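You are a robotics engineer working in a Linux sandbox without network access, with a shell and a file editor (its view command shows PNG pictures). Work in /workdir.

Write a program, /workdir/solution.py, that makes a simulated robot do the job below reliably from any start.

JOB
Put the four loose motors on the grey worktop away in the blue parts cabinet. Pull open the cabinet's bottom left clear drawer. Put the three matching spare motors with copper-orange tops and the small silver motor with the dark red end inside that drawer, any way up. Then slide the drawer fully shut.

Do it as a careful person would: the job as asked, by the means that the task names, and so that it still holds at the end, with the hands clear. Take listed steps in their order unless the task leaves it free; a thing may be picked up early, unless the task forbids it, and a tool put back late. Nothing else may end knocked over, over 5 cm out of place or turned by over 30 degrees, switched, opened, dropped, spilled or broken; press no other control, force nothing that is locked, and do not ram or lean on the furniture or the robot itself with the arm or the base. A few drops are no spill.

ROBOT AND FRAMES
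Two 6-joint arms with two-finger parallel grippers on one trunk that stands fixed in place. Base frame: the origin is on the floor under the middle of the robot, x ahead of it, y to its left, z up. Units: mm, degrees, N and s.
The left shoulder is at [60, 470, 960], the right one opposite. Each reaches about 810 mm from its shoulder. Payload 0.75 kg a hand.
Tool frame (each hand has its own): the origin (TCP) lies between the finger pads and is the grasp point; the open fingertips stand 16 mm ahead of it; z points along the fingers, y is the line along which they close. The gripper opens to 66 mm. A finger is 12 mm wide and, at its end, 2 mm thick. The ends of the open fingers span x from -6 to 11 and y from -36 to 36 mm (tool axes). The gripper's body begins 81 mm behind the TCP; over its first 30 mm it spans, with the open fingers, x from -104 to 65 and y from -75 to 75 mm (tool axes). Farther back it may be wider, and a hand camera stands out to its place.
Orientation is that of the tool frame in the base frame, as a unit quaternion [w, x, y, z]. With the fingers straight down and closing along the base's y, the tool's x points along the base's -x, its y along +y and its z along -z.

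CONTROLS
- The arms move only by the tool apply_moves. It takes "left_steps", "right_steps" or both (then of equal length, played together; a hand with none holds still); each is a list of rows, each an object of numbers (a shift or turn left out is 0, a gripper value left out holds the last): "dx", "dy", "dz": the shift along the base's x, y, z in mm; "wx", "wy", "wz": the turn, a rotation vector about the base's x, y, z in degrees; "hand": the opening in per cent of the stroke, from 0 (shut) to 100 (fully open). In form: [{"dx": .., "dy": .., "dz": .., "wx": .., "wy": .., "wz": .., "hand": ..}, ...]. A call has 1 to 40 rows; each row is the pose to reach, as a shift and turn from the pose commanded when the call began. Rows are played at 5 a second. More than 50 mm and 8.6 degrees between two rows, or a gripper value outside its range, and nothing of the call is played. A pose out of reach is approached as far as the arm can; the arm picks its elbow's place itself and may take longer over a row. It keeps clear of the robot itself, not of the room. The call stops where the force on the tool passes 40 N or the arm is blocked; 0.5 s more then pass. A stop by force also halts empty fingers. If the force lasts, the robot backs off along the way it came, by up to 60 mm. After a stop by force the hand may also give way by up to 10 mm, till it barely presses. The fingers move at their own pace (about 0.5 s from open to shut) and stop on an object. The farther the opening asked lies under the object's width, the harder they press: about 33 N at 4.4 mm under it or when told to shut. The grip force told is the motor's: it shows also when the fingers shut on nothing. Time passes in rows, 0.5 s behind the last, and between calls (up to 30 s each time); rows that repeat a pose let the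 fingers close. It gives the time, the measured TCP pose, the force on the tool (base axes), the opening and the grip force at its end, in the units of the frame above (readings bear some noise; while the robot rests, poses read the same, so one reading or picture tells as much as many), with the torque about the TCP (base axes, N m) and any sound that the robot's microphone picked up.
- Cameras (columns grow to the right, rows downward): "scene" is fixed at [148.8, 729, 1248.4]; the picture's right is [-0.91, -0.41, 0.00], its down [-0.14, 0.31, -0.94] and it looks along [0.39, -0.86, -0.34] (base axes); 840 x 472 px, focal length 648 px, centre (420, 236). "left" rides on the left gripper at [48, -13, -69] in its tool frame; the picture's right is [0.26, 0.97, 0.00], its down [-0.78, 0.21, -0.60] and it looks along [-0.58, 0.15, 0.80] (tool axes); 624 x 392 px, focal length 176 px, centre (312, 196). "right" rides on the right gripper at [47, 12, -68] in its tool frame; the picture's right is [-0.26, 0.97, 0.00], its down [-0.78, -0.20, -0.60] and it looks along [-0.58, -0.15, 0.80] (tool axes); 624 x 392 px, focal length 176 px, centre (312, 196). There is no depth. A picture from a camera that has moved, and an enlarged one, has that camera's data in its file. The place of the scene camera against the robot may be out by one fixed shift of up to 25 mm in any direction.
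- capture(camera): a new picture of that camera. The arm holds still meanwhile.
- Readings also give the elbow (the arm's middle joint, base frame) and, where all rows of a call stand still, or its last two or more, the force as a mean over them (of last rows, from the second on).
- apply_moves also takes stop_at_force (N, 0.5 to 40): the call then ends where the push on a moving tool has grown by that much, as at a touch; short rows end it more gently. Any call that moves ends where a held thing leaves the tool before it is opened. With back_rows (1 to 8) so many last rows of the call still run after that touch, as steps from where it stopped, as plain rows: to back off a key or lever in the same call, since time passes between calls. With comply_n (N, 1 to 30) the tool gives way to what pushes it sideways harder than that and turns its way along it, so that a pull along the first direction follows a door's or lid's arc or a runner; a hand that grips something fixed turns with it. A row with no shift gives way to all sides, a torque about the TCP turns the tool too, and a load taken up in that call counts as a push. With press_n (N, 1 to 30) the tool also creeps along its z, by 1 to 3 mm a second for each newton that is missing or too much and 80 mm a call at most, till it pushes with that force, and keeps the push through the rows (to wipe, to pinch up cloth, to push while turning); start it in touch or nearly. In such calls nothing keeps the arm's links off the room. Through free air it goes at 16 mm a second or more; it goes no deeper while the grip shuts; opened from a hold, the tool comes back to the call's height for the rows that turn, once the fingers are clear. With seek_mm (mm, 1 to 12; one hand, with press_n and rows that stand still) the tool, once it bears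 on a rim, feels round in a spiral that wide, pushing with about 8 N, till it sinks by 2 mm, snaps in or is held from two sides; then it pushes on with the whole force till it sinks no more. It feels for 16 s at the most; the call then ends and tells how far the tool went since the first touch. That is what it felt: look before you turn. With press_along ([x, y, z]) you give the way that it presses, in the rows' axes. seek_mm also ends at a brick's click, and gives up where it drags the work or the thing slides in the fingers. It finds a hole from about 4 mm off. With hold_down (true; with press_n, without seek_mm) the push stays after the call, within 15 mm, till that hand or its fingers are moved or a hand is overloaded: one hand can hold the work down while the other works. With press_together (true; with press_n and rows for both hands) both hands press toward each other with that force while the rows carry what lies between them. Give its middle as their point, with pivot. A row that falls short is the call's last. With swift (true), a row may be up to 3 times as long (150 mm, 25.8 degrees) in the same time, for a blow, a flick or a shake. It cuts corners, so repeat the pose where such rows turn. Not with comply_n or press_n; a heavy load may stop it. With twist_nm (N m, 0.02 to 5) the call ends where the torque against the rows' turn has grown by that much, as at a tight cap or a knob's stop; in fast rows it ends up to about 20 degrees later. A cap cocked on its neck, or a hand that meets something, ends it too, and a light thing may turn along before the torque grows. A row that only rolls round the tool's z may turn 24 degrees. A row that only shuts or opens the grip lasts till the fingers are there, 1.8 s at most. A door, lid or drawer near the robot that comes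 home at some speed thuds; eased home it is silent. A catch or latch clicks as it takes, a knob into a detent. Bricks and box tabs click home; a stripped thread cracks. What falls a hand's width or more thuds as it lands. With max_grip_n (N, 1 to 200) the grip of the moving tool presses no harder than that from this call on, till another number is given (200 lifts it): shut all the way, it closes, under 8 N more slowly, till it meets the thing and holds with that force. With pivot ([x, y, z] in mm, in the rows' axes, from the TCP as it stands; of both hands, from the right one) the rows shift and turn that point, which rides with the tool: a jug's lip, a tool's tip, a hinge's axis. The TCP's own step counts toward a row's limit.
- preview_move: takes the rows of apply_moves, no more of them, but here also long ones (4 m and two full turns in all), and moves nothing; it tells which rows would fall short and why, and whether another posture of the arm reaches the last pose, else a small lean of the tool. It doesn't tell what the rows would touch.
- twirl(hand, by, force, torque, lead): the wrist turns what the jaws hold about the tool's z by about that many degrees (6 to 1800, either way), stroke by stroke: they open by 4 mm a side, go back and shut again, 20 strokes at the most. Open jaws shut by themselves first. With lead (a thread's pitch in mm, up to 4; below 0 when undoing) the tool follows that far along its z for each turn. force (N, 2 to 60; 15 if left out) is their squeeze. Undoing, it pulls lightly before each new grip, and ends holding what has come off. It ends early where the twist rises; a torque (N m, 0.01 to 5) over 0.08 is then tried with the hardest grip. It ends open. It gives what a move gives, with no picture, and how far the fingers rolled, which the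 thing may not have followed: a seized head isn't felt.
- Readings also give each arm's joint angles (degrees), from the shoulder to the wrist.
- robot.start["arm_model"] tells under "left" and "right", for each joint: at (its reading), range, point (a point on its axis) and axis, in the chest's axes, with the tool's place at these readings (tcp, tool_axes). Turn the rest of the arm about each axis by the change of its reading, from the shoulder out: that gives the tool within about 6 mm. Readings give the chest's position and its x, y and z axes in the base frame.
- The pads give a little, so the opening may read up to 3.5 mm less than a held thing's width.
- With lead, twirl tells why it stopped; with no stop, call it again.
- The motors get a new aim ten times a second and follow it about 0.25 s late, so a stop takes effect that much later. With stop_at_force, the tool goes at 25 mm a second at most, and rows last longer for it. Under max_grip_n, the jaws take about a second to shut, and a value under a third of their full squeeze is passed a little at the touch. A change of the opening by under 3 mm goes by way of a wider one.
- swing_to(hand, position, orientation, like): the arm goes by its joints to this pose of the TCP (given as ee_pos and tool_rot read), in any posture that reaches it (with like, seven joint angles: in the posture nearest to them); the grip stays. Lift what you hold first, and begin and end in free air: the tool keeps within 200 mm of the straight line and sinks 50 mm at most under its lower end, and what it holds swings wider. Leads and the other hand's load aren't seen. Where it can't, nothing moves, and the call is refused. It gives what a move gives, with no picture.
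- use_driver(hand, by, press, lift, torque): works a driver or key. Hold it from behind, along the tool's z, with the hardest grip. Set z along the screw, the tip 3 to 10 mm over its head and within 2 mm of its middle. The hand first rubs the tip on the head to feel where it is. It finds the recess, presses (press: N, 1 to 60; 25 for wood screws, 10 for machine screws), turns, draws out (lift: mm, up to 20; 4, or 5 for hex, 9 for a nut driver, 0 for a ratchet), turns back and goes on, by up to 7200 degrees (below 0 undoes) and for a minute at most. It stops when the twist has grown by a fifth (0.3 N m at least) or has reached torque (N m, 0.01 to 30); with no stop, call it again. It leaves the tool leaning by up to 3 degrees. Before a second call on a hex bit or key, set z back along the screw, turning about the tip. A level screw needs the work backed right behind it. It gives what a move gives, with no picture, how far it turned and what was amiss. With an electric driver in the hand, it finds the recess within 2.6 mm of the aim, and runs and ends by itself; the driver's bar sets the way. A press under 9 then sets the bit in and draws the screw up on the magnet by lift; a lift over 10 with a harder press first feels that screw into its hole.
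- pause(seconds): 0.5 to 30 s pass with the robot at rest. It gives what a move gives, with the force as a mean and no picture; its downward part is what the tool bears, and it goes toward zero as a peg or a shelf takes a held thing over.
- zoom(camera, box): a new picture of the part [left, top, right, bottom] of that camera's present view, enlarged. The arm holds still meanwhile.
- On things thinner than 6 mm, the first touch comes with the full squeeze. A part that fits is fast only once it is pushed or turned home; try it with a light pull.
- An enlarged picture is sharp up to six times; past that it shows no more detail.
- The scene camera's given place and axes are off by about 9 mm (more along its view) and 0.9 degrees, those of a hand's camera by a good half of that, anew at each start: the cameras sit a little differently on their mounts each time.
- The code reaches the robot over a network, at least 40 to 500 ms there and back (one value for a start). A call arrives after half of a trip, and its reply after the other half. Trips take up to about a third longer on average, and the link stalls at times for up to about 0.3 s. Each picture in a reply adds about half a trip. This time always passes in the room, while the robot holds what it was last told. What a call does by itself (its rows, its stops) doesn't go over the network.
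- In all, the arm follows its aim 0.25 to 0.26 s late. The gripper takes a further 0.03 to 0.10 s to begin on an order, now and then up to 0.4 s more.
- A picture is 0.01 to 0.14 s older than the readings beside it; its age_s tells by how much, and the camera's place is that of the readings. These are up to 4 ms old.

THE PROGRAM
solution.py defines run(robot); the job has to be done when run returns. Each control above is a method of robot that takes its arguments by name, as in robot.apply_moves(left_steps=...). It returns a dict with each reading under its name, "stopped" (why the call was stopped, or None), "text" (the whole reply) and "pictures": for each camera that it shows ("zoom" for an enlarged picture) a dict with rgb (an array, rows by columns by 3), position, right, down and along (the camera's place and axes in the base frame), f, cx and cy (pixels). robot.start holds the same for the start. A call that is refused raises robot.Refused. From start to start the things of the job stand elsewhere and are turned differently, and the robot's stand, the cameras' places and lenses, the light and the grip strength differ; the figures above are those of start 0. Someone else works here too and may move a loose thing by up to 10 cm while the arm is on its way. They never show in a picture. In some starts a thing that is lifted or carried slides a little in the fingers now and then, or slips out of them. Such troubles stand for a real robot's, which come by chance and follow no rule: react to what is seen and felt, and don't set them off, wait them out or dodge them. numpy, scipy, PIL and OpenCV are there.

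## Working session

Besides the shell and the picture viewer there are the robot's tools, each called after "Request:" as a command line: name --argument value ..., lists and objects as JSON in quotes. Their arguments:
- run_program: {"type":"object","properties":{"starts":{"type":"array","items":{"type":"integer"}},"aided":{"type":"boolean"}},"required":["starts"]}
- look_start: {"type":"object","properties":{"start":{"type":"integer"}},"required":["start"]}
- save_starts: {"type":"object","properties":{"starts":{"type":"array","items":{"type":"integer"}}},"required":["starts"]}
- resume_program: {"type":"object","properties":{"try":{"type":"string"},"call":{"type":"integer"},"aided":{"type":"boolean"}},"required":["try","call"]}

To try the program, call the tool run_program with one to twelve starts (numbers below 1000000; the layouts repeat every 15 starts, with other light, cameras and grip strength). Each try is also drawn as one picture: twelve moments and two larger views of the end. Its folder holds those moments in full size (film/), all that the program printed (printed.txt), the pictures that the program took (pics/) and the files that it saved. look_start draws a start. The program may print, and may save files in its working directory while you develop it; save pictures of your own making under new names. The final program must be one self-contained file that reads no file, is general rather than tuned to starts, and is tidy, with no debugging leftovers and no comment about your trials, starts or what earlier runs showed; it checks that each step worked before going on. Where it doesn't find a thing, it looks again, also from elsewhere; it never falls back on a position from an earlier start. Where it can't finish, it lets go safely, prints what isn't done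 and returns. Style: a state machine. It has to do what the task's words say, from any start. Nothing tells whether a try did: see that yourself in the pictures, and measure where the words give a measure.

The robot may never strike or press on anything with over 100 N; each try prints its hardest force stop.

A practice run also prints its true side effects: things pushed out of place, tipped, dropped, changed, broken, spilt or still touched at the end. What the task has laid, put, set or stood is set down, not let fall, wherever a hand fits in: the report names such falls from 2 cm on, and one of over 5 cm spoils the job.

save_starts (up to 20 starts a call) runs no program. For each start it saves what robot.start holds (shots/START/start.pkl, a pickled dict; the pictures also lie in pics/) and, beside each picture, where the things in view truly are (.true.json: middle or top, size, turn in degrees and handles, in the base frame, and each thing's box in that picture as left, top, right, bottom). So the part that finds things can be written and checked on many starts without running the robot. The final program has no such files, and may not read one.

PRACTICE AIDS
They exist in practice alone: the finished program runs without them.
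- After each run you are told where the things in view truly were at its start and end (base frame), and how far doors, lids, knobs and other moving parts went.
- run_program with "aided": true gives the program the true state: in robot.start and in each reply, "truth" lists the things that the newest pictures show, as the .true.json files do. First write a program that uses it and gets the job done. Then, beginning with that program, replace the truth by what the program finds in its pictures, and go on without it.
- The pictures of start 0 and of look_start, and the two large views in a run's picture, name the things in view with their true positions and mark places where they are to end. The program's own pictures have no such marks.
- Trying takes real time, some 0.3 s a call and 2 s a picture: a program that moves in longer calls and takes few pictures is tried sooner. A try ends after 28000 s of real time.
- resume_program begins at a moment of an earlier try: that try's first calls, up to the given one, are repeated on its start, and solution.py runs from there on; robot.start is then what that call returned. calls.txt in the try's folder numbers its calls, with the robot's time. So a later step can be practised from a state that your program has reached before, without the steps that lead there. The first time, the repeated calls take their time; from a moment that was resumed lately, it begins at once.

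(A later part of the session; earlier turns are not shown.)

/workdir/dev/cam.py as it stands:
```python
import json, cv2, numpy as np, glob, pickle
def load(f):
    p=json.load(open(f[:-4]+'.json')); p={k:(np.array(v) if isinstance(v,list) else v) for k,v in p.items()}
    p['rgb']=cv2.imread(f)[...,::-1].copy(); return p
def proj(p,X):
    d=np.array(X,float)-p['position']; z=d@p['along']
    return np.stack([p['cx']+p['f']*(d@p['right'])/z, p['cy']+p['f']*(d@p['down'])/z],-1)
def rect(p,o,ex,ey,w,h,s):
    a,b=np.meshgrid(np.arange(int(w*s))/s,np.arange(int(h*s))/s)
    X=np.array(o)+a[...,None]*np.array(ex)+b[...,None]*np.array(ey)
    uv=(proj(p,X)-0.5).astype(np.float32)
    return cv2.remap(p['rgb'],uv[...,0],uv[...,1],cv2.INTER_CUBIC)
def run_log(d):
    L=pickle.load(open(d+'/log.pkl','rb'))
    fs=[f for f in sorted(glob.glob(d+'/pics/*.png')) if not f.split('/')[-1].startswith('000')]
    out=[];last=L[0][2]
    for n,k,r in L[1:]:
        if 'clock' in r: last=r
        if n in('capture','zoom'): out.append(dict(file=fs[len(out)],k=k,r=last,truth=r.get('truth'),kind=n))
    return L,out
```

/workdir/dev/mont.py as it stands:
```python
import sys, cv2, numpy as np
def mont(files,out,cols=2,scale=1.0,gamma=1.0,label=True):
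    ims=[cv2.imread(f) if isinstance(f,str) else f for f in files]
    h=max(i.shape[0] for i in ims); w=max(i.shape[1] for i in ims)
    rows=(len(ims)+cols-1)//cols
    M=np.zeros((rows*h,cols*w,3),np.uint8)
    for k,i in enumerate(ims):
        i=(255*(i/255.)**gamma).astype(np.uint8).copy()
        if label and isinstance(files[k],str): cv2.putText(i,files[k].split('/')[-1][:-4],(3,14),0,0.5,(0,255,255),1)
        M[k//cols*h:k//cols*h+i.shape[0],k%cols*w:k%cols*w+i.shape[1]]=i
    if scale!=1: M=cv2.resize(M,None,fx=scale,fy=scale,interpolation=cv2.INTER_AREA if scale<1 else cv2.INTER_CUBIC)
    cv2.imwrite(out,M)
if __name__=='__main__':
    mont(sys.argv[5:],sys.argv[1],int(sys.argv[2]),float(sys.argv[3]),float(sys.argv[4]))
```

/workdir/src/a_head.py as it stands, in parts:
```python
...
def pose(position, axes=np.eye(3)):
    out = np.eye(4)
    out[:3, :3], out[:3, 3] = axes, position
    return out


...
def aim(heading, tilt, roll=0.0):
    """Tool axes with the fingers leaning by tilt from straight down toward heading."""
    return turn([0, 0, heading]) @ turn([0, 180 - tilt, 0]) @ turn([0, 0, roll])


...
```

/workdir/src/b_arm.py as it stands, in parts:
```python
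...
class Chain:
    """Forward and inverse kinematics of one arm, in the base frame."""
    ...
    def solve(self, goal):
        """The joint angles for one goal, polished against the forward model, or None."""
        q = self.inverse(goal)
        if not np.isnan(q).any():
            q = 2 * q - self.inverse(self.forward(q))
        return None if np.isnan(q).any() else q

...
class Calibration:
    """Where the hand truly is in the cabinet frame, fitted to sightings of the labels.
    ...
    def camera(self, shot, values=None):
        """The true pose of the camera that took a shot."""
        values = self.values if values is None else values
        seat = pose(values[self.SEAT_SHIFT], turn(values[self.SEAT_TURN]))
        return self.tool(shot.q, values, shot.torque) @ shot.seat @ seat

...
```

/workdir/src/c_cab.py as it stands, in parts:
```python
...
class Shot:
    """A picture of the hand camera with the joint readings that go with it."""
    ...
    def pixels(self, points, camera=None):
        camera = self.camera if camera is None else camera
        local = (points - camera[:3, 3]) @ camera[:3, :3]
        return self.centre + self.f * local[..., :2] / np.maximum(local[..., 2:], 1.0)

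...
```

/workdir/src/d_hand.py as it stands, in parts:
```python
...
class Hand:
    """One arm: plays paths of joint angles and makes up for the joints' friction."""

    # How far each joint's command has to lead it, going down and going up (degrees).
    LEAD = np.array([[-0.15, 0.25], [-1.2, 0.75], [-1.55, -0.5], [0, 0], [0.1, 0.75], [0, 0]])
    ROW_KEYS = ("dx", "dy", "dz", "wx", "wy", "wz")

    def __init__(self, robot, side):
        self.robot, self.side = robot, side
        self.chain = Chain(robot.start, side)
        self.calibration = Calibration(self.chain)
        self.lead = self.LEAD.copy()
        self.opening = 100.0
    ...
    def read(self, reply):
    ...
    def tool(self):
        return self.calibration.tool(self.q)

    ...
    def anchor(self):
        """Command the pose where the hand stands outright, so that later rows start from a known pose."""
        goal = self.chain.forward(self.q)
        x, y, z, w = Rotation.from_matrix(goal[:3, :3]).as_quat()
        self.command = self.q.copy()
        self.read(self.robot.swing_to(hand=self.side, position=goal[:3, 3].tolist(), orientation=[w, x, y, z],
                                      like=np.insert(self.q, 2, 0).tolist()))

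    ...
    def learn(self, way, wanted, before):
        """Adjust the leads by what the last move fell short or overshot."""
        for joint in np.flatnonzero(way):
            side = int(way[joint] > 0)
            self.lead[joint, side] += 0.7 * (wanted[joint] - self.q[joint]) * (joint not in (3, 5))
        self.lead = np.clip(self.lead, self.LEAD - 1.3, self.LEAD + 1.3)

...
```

```bash
cd /workdir
python3 - <<'E'
import sys,pickle,numpy as np
np.set_printoptions(precision=2,suppress=True,linewidth=220)
for d in ('runs/007_start12','runs/007_start7'):
    N=pickle.load(open(d+'/notes.pkl','rb'))
    for i,k,v in N:
        if k=='mv': print(i,'move',(v['qw']-v['q0']).round(1),'lead',v['cmd']-v['q'],'err',v['q']-v['qw'],'g',v['g'][1:5].round(1))
    print()
E
```

```text
3 move [ 25.3 -10.2  29.1 -58.6 -44.3  42.7] lead [ 0.26 -1.71 -0.19 -0.13 -0.23 -0.32] err [-0.01  0.51 -0.31  0.13  0.33  0.32] g [4.8 4.2 0.5 0.1]
7 move [-13.6  19.1 -32.1  48.2  19.9 -51.6] lead [-0.11 -0.23 -0.87  0.04  0.24 -0.16] err [-0.04  0.98 -0.68 -0.04  0.51  0.16] g [7.  4.2 0.2 0.3]
13 move [ -5.8  18.2 -13.8  -1.1 -10.7  56.2] lead [-0.22 -0.62 -0.46 -0.06 -0.53 -0.  ] err [ 0.1   0.69 -0.61  0.06  0.39  0.  ] g [8.8 4.2 0.2 0.3]
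17 move [   1.5  -15.8   24.7   -2.5   -8.8 -100.5] lead [ 0.1  -2.44  0.12  0.03 -0.41 -0.2 ] err [ 0.15  0.88 -0.4  -0.03 -0.    0.2 ] g [7.3 4.1 0.1 0.3]
21 move [ -0.8  -4.   13.2 -33.6 -19.8 -32.1] lead [-0.1  -2.24  0.05 -0.42 -0.35  0.29] err [-0.09  0.07 -0.05  0.42 -0.06 -0.29] g [6.8 4.  0.2 0.3]
25 move [ -0.    5.3   2.2 -31.8   3.8 -32.9] lead [-0.04 -0.29  0.03 -0.01  0.21 -0.25] err [-0.07 -0.13  0.    0.01  0.19  0.25] g [ 7.   3.6  0.3 -0.1]
29 move [ -7.7   4.3 -17.7  48.1   9.4 -47.4] lead [-0.14 -0.38 -0.59 -0.25 -0.18  0.23] err [ 0.01  0.06 -0.05  0.25  0.44 -0.23] g [7.7 4.  0.2 0.2]
33 move [ 16.7 -10.6  -4.9  28.1  35.6 168.6] lead [ 0.1  -2.06 -0.88  0.21  0.56  0.24] err [ 0.05 -0.16  0.28 -0.21 -0.61 -0.24] g [6.7 4.1 0.1 0.1]
39 move [ -8.9  15.7 -18.2  -8.8  -9.2  -6.3] lead [-0.27 -0.31 -0.98 -0.06 -0.24 -0.04] err [ 0.13 -0.06  0.18  0.06 -0.12  0.04] g [8.4 4.2 0.2 0.3]
45 move [ -0.9 -11.4  49.1 -74.  -33.   76.7] lead [-0.22 -2.08 -0.28  0.02 -0.09 -0.38] err [-0.01 -0.03  0.31 -0.02 -0.19  0.38] g [ 6.5  3.4  0.3 -0.3]
49 move [ -9.2  18.  -17.7  -7.2  -6.5   0.7] lead [-0.18 -0.48 -0.69 -0.11 -0.22 -0.35] err [-0.04  0.16 -0.24  0.11  0.07  0.35] g [ 8.2  3.4  0.3 -0.3]
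52 move [-2.9  5.5 -9.4  5.3 -2.4 -8.7] lead [-0.27 -0.45 -0.6  -0.6  -0.46  0.21] err [ 0.07  0.02 -0.16  0.6   0.27 -0.21] g [ 8.8  3.6  0.3 -0.2]
54 move [ 10.8 -12.9  26.3 -13.1   8.7  24.2] lead [ 0.34 -2.28  0.12  0.25  0.42 -0.32] err [-0.22  0.19 -0.31 -0.25 -0.04  0.32] g [ 7.   2.9  0.3 -0.4]
56 move [ 4.8 -7.6  6.5  6.1  2.7 -3.3] lead [ 0.06 -2.26  0.07  0.23  0.01 -0.89] err [ 0.21  0.04 -0.03 -0.23  0.39  0.89] g [ 6.4  2.9  0.3 -0.4]
57 move [ -2.7 -12.   -8.6  48.6   0.7 -52.7] lead [-0.21 -1.97 -0.93  0.35  0.33 -0.62] err [-0.04 -0.28  0.28 -0.35 -0.19  0.62] g [6.  3.8 0.3 0.1]
59 move [ -14.    20.8  -36.4   33.1   17.5 -220.5] lead [-0.22 -0.44 -0.49  0.13 -0.09 -0.2 ] err [-0.   -0.01 -0.36 -0.13  0.36  0.2 ] g [8.3 4.  0.1 0.2]
60 move [-1.8  7.6 -4.8  0.4 -3.1 -1.5] lead [-0.1  -0.38 -0.94 -0.18 -0.06 -0.05] err [-0.12 -0.06  0.34  0.18 -0.33  0.05] g [8.8 4.  0.1 0.2]
61 move [ 0.1  0.1 -0.3 -0.2  0.3 -0.1] lead [ 0.17 -0.58 -0.51 -0.16  0.03  0.01] err [-0.05  0.2  -0.33  0.16 -0.01 -0.06] g [8.8 4.  0.1 0.2]
62 move [ 0.1 -0.2  0.3 -0.2  0.   0.1] lead [ 0.12 -2.2   0.03 -0.07 -0.12 -0.21] err [0.05 0.15 0.03 0.07 0.15 0.21] g [8.8 4.  0.1 0.2]
63 move [-0.1 -0.1 -0.  -0.1 -0.1 -0.2] lead [ 0.09 -2.25 -0.05 -0.26 -0.35  0.37] err [ 0.03  0.1   0.07  0.26  0.2  -0.37] g [8.8 4.  0.1 0.2]
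64 move [-0.3  4.   1.3 -1.2 -5.6  1.8] lead [-0.16 -0.53  0.26 -0.14 -0.54  0.19] err [ 0.03  0.14 -0.23  0.14  0.25 -0.19] g [9.  3.9 0.1 0.2]
68 move [ 0.   0.7  0.8 -0.7 -1.8  1. ] lead [-0.12 -0.5   0.21 -0.26 -0.42  0.12] err [ 0.03  0.01 -0.01  0.26 -0.04 -0.12] g [9.  3.8 0.1 0.2]
69 move [-0.  -0.   0.  -0.3  0.   0.1] lead [-0.1  -0.59  0.34 -0.38 -0.48  0.26] err [-0.02  0.09 -0.13  0.38  0.06 -0.26] g [9.  3.8 0.1 0.2]
73 move [ 0.1  0.7  0.6 -0.6 -1.4  0.6] lead [-0.   -0.45  0.18 -0.55 -0.39  0.41] err [-0.08 -0.04  0.02  0.55 -0.04 -0.41] g [9.  3.8 0.1 0.2]
77 move [ 0.1  1.   0.2 -0.7 -1.   0.6] lead [ 0.13 -0.35 -0.13  0.08 -0.04 -0.1 ] err [ 0.03 -0.11  0.31 -0.08 -0.37  0.1 ] g [9.1 3.7 0.1 0.2]
83 move [ 0.8 -9.8 -1.5  1.9 11.4 -2.6] lead [ 0.24 -2.8  -0.59 -0.2  -0.05  0.04] err [-0.1   0.57 -0.02  0.2   0.07 -0.04] g [8.6 4.  0.1 0.2]

3 move [ 15.6  -7.2  33.7 -58.5 -51.8  33.2] lead [ 0.23 -1.8   0.19 -0.7  -0.32  0.14] err [ 0.02  0.6  -0.69  0.7   0.42 -0.14] g [4.8 4.2 0.5 0.1]
7 move [-13.2  17.8 -29.5  45.9  19.8 -46.9] lead [-0.13 -0.17 -0.91  0.02  0.33  0.13] err [-0.02  0.92 -0.64 -0.02  0.42 -0.13] g [6.9 4.2 0.2 0.2]
13 move [ -5.8  19.7 -16.6  -1.3  -8.8  55.9] lead [-0.04 -0.27 -0.76 -0.15 -0.5   0.38] err [-0.1   0.37 -0.34  0.15  0.3  -0.38] g [8.7 4.2 0.2 0.3]
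17 move [   1.5  -15.3   24.4   -2.3   -8.8 -100.3] lead [ 0.03 -2.45  0.08 -0.03 -0.39 -0.04] err [ 0.21  0.83 -0.1   0.03 -0.02  0.04] g [7.3 4.1 0.1 0.3]
21 move [ -0.9  -3.4  12.3 -33.3 -19.6 -32.4] lead [-0.22 -2.36 -0.14  0.38 -0.09 -0.99] err [ 0.14  0.15  0.19 -0.38 -0.31  0.99] g [6.9 3.9 0.2 0.2]
25 move [ -0.3   5.1   2.  -30.8   3.7 -34.5] lead [-0.08 -0.1  -0.08 -0.42  0.28 -0.18] err [-0.09 -0.06 -0.    0.42  0.17  0.18] g [ 7.1  3.6  0.3 -0.1]
29 move [ -7.5   4.4 -18.   47.1   9.9 -46.6] lead [-0.22 -0.09 -1.07  0.49  0.31 -0.56] err [ 0.11 -0.03  0.2  -0.49  0.02  0.56] g [7.8 3.9 0.2 0.2]
33 move [ 16.5 -10.3  -5.1  28.4  35.9 168.1] lead [ 0.11 -2.56 -0.46  0.27  0.    0.28] err [-0.02  0.25 -0.54 -0.27  0.32 -0.28] g [6.9 4.  0.1 0.1]
39 move [ -8.7  15.5 -18.1  -8.7  -9.8  -6.3] lead [-0.02 -0.32 -1.04 -0.23  0.18  0.02] err [-0.17  0.23  0.41  0.23 -0.36 -0.02] g [8.5 4.2 0.2 0.2]
45 move [ -0.9 -12.2  49.7 -73.7 -33.6  76.2] lead [-0.21 -2.25  0.31 -0.88 -0.5   0.39] err [ 0.14 -0.23 -0.39  0.88  0.58 -0.39] g [ 6.6  3.4  0.4 -0.3]
49 move [ -9.2  18.1 -17.3  -7.2  -7.3   0.7] lead [-0.27 -0.13 -0.96 -0.31 -0.38  0.17] err [ 0.11 -0.12  0.04  0.31  0.05 -0.17] g [ 8.2  3.4  0.3 -0.3]
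52 move [-3.   5.8 -9.9  5.5 -2.3 -8.6] lead [-0.16 -0.35 -0.91  0.33 -0.07 -0.45] err [-0.08  0.18 -0.03 -0.33 -0.3   0.45] g [ 8.9  3.6  0.3 -0.2]
53 move [ 0.1 -0.2  0.   0.3  0.3 -0.5] lead [ 0.14 -2.53 -0.65 -0.68  0.33  0.57] err [-0.03  0.21 -0.26  0.68 -0.23 -0.57] g [ 8.9  3.7  0.3 -0.2]
54 move [ 0.  -0.2  0.3 -0.7  0.2  0.6] lead [ 0.16 -2.59 -0.44  0.28  0.55 -0.51] err [-0.02  0.12  0.63 -0.28 -0.29  0.51] g [ 8.8  3.6  0.3 -0.2]
55 move [ 0.  -0.1 -0.6  0.3  0.3 -0.5] lead [ 0.16 -2.66 -0.75 -0.87  0.65  0.85] err [-0.    0.16 -0.17  0.87 -0.19 -0.85] g [ 8.9  3.6  0.3 -0.2]
57 move [ 10.5 -13.1  26.9 -15.4   8.5  26.3] lead [ 0.18 -2.8   0.29 -1.35  0.57  1.21] err [-0.06  0.3  -0.54  1.35  0.03 -1.21] g [ 7.1  2.9  0.3 -0.4]
59 move [ 4.6 -7.3  6.7  5.1  2.4 -2.5] lead [ 0.14 -2.26 -0.04  0.27  0.09 -0.89] err [ 0.03 -0.24  0.17 -0.27  0.49  0.89] g [ 6.4  2.9  0.3 -0.4]
60 move [ -2.3 -11.4  -8.9  48.6   0.9 -52.4] lead [-0.24 -2.   -0.87  0.27  0.24 -0.45] err [ 0.05 -0.33  0.07 -0.27 -0.    0.45] g [6.1 3.8 0.3 0.1]
62 move [ -13.8   21.1  -37.    32.9   17.9 -220.4] lead [-0.08 -0.13 -1.01 -0.15  0.22 -0.15] err [-0.14 -0.17  0.16  0.15  0.02  0.15] g [8.3 4.  0.1 0.2]
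63 move [-1.7  7.8 -5.6  0.1 -2.6 -1.5] lead [-0.1  -0.38 -0.5  -0.26 -0.8  -0.15] err [-0.02  0.2  -0.47  0.26  0.64  0.15] g [8.9 4.  0.1 0.2]
64 move [-0.3  3.9  1.9 -1.2 -6.   1.2] lead [-0.16 -0.44  0.23 -0.2  -0.66 -0.03] err [ 0.05  0.12 -0.22  0.2   0.05  0.03] g [9.1 3.9 0.1 0.2]
65 move [-0.  -0.1  0.2 -0.2 -0.  -0. ] lead [-0.05 -2.21 -0.08 -0.18 -0.21  0.07] err [-0.1   0.11  0.25  0.18 -0.45 -0.11] g [9.1 3.9 0.1 0.2]
66 move [ 0.1 -0.1 -0.3 -0.2  0.4  0.1] lead [ 0.17 -2.34 -0.39 -0.18 -0.1   0.06] err [-0.02  0.17 -0.25  0.18  0.33 -0.06] g [9.1 3.9 0.1 0.2]
70 move [ 0.   0.7  0.6 -0.4 -1.5  0.5] lead [ 0.06 -0.26 -0.05 -0.11 -0.46 -0.17] err [ 0.1  -0.14  0.04  0.11 -0.18  0.17] g [9.1 3.8 0.1 0.2]
71 move [-0.1  0.1 -0.  -0.1  0.2 -0.2] lead [-0.12 -0.18 -0.3  -0.22  0.22  0.21] err [-0.02 -0.12  0.25  0.22 -0.22 -0.21] g [9.1 3.8 0.1 0.2]
75 move [ 0.1  0.9  0.1 -0.2 -1.2  0.5] lead [ 0.1  -0.2  -0.33 -0.12 -0.05 -0.23] err [ 0.07 -0.02  0.3   0.12 -0.47  0.23] g [9.1 3.8 0.1 0.2]
76 move [-0.1  0.  -0.3 -0.1  0.5 -0.2] lead [-0.05 -0.27 -0.83 -0.11  0.65 -0.12] err [-0.07  0.07  0.37  0.11 -0.5   0.12] g [9.1 3.8 0.1 0.2]
77 move [ 0.1 -0.1 -0.4 -0.1  0.5 -0.1] lead [ 0.03 -2.32 -1.06  0.2   0.25 -0.35] err [ 0.09  0.03  0.34 -0.2   0.25  0.35] g [9.1 3.8 0.1 0.1]
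78 move [-0.1 -0.  -0.3  0.2 -0.2 -0.3] lead [-0.17 -2.36 -0.77  0.14 -0.35 -0.27] err [ 0.09  0.04 -0.18 -0.14  0.17  0.27] g [9.1 3.8 0.1 0.2]
82 move [-0.   1.1  0.6 -0.2 -1.1  0.3] lead [-0.14 -0.18 -0.25 -0.09 -0.04 -0.17] err [ 0.04 -0.03  0.01  0.09 -0.27  0.17] g [9.2 3.8 0.1 0.2]
83 move [-0.   0.  -0.  -0.1  0.3 -0.2] lead [-0.1  -0.26 -0.42  0.06  0.51  0.03] err [-0.04  0.08  0.16 -0.06 -0.18 -0.03] g [9.1 3.7 0.1 0.2]
84 move [ 0.  -0.1 -0.2  0.1  0.2  0. ] lead [-0.08 -2.46 -0.82  0.03  0.24 -0.07] err [-0.02  0.15 -0.01  0.03  0.21  0.1 ] g [9.2 3.7 0.1 0.1]
85 move [ 0.  -0.1  0.  -0.  -0.2 -0.1] lead [-0.03 -2.46 -0.86 -0.14 -0.27  0.13] err [-0.06  0.05  0.04  0.17  0.15 -0.13] g [9.1 3.7 0.1 0.2]
91 move [ 0.9 -9.8 -1.1  1.7 10.7 -2.3] lead [ 0.15 -2.63 -0.74 -0.26  0.04 -0.03] err [-0.09  0.18 -0.08  0.26  0.26  0.03] g [8.7 4.  0.1 0.2]
```

```bash
cd /workdir && python3 - <<'E'
p='/workdir/src/d_hand.py'; s=open(p).read()
s=s.replace("[[-0.15, 0.25], [-1.2, 0.75], [-1.55, -0.5], [0, 0], [0.1, 0.75], [0, 0]]","[[-0.17, 0.15], [-2.3, -0.33], [-0.8, 0.05], [0, 0], [-0.3, 0.25], [0, 0]]").replace("0.7 * (wanted","0.25 * (wanted")
open(p,'w').write(s)
import sys; sys.path.insert(0,'dev')
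from cam import *; from mont import mont
L,S=run_log('runs/007_start12')
fs=[s['file'] for s in S if s['k']['tag'].startswith('s')]
mont(fs,'dev/m.png',3,1,0.8)
E
```

```text
(no output)
```

View /workdir/dev/m.png

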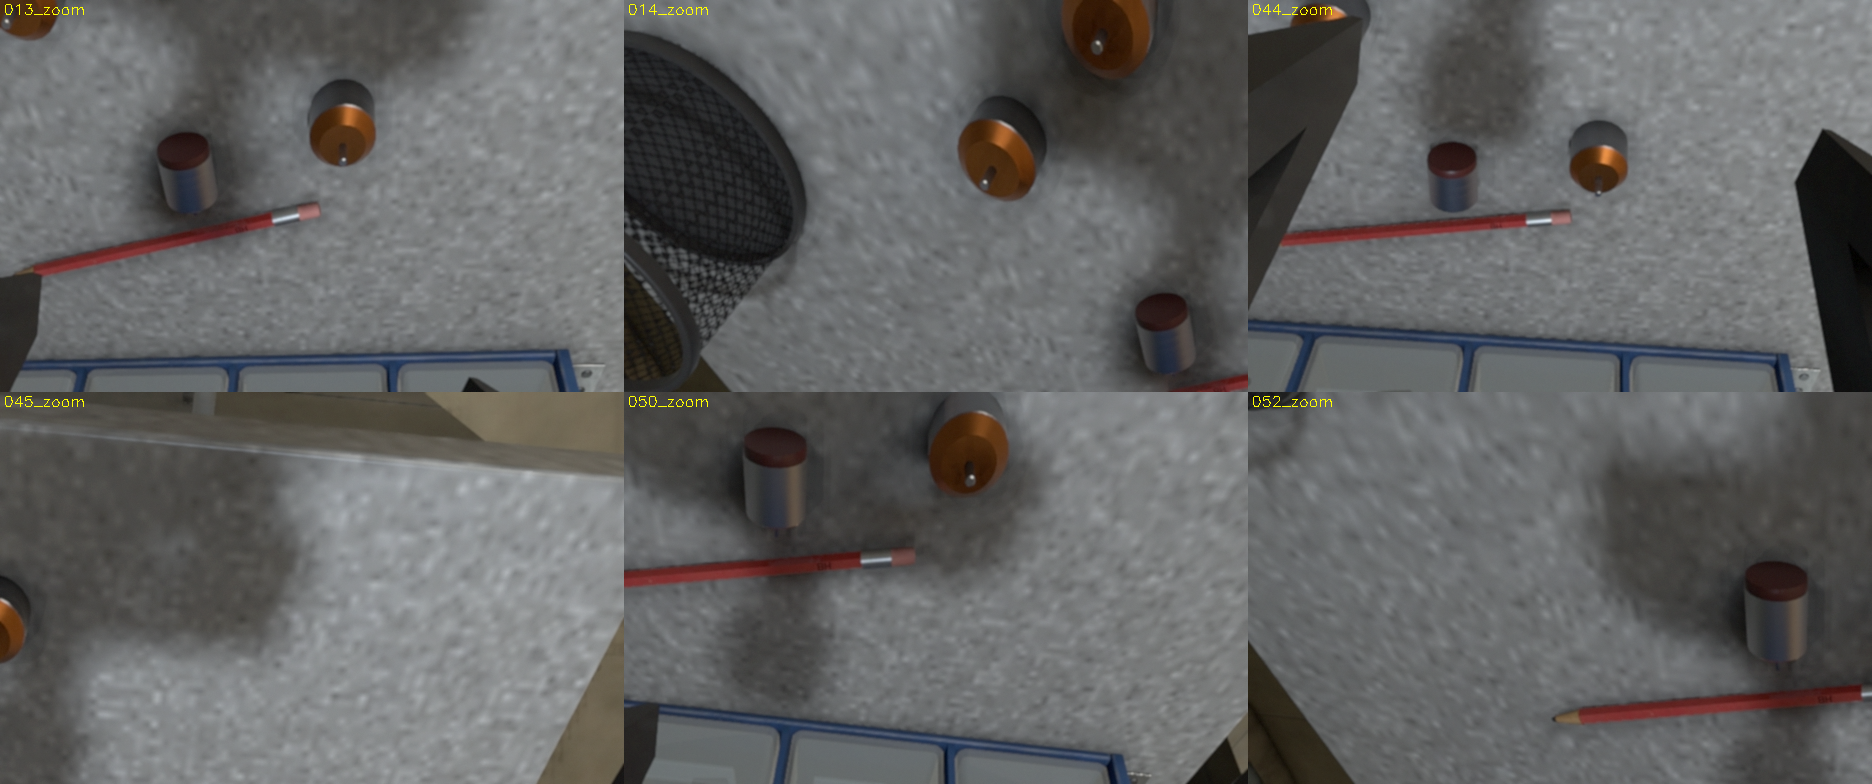

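```bash
cd /workdir && cat > dev/lib.py <<'E'
import sys,glob,pickle,json; sys.path.insert(0,'/workdir/dev')
exec(''.join(open(f).read()+'\n' for f in sorted(glob.glob('/workdir/src/[a-z]_*.py'))))
from cam import load, run_log
from mont import mont
np.set_printoptions(precision=1,suppress=True,linewidth=200)
def shots_of(d,pred=lambda s:True):
    """calibrated shots of a run, with truth in the cabinet frame"""
    L,S=run_log(d); ch=Chain(L[0][2],'left'); cal=Calibration(ch)
    N=pickle.load(open(d+'/notes.pkl','rb')); cal.values=[v['values'] for i,k,v in N if 'values' in v][-1]
    out=[]
    for s in S:
        if s['k']['camera']!='left' or not pred(s): continue
        r=s['r']; w,x,y,z=r['left_tool_rot']; q=ch.solve(pose(r['left_ee_pos'],Rotation.from_quat([x,y,z,w]).as_matrix()))
        sh=Shot(load(s['file']),q,r['left_width'],ch); sh.camera=cal.camera(sh); sh.file=s['file']; sh.tag=s['k']['tag']; sh.kind=s['kind']; sh.truth=s['truth']; sh.width=r['left_width']; sh.tool=cal.tool(q)
        out.append(sh)
    return out
def origin(d):
    T=pickle.load(open(d+'/log.pkl','rb'))[0][2]['truth']
    t=[t for t in T if t['name']=='bottom left parts cabinet drawer'][0]
    return np.array(t['centre'])-[75,0,40]
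def bgr(sh,gamma=0.8): return (255*(sh.rgb[...,::-1]/255)**gamma).astype(np.uint8).copy()
def draw(im,sh,pts,col=(0,255,0),closed=False,k=1):
    cv2.polylines(im,[np.int32((sh.pixels(np.array(pts,float))*k-0.5)*16)],closed,col,1,cv2.LINE_AA,4)
E
python3 - <<'E'
exec(open('/workdir/dev/lib.py').read())
S=shots_of('runs/006_start8',lambda s:s['k']['tag']=='d' and s['kind']=='zoom')
ims=[]
for sh in S[:2]+S[4:6]:
    im=cv2.resize(bgr(sh),None,fx=1.5,fy=1.5,interpolation=cv2.INTER_CUBIC)
    for y in(-43.5,43.5):
        for x in (-124.8,-90,-50,-10):
            for z,c in((90,(0,255,0)),(96,(0,0,255))):
                p=sh.pixels(np.array([x,y,z]))*1.5; cv2.circle(im,tuple(np.int32(p)),2,c,-1)
    ims.append(im)
mont(ims,'dev/m.png',2,1,1)
E
```

```text
(no output)
```

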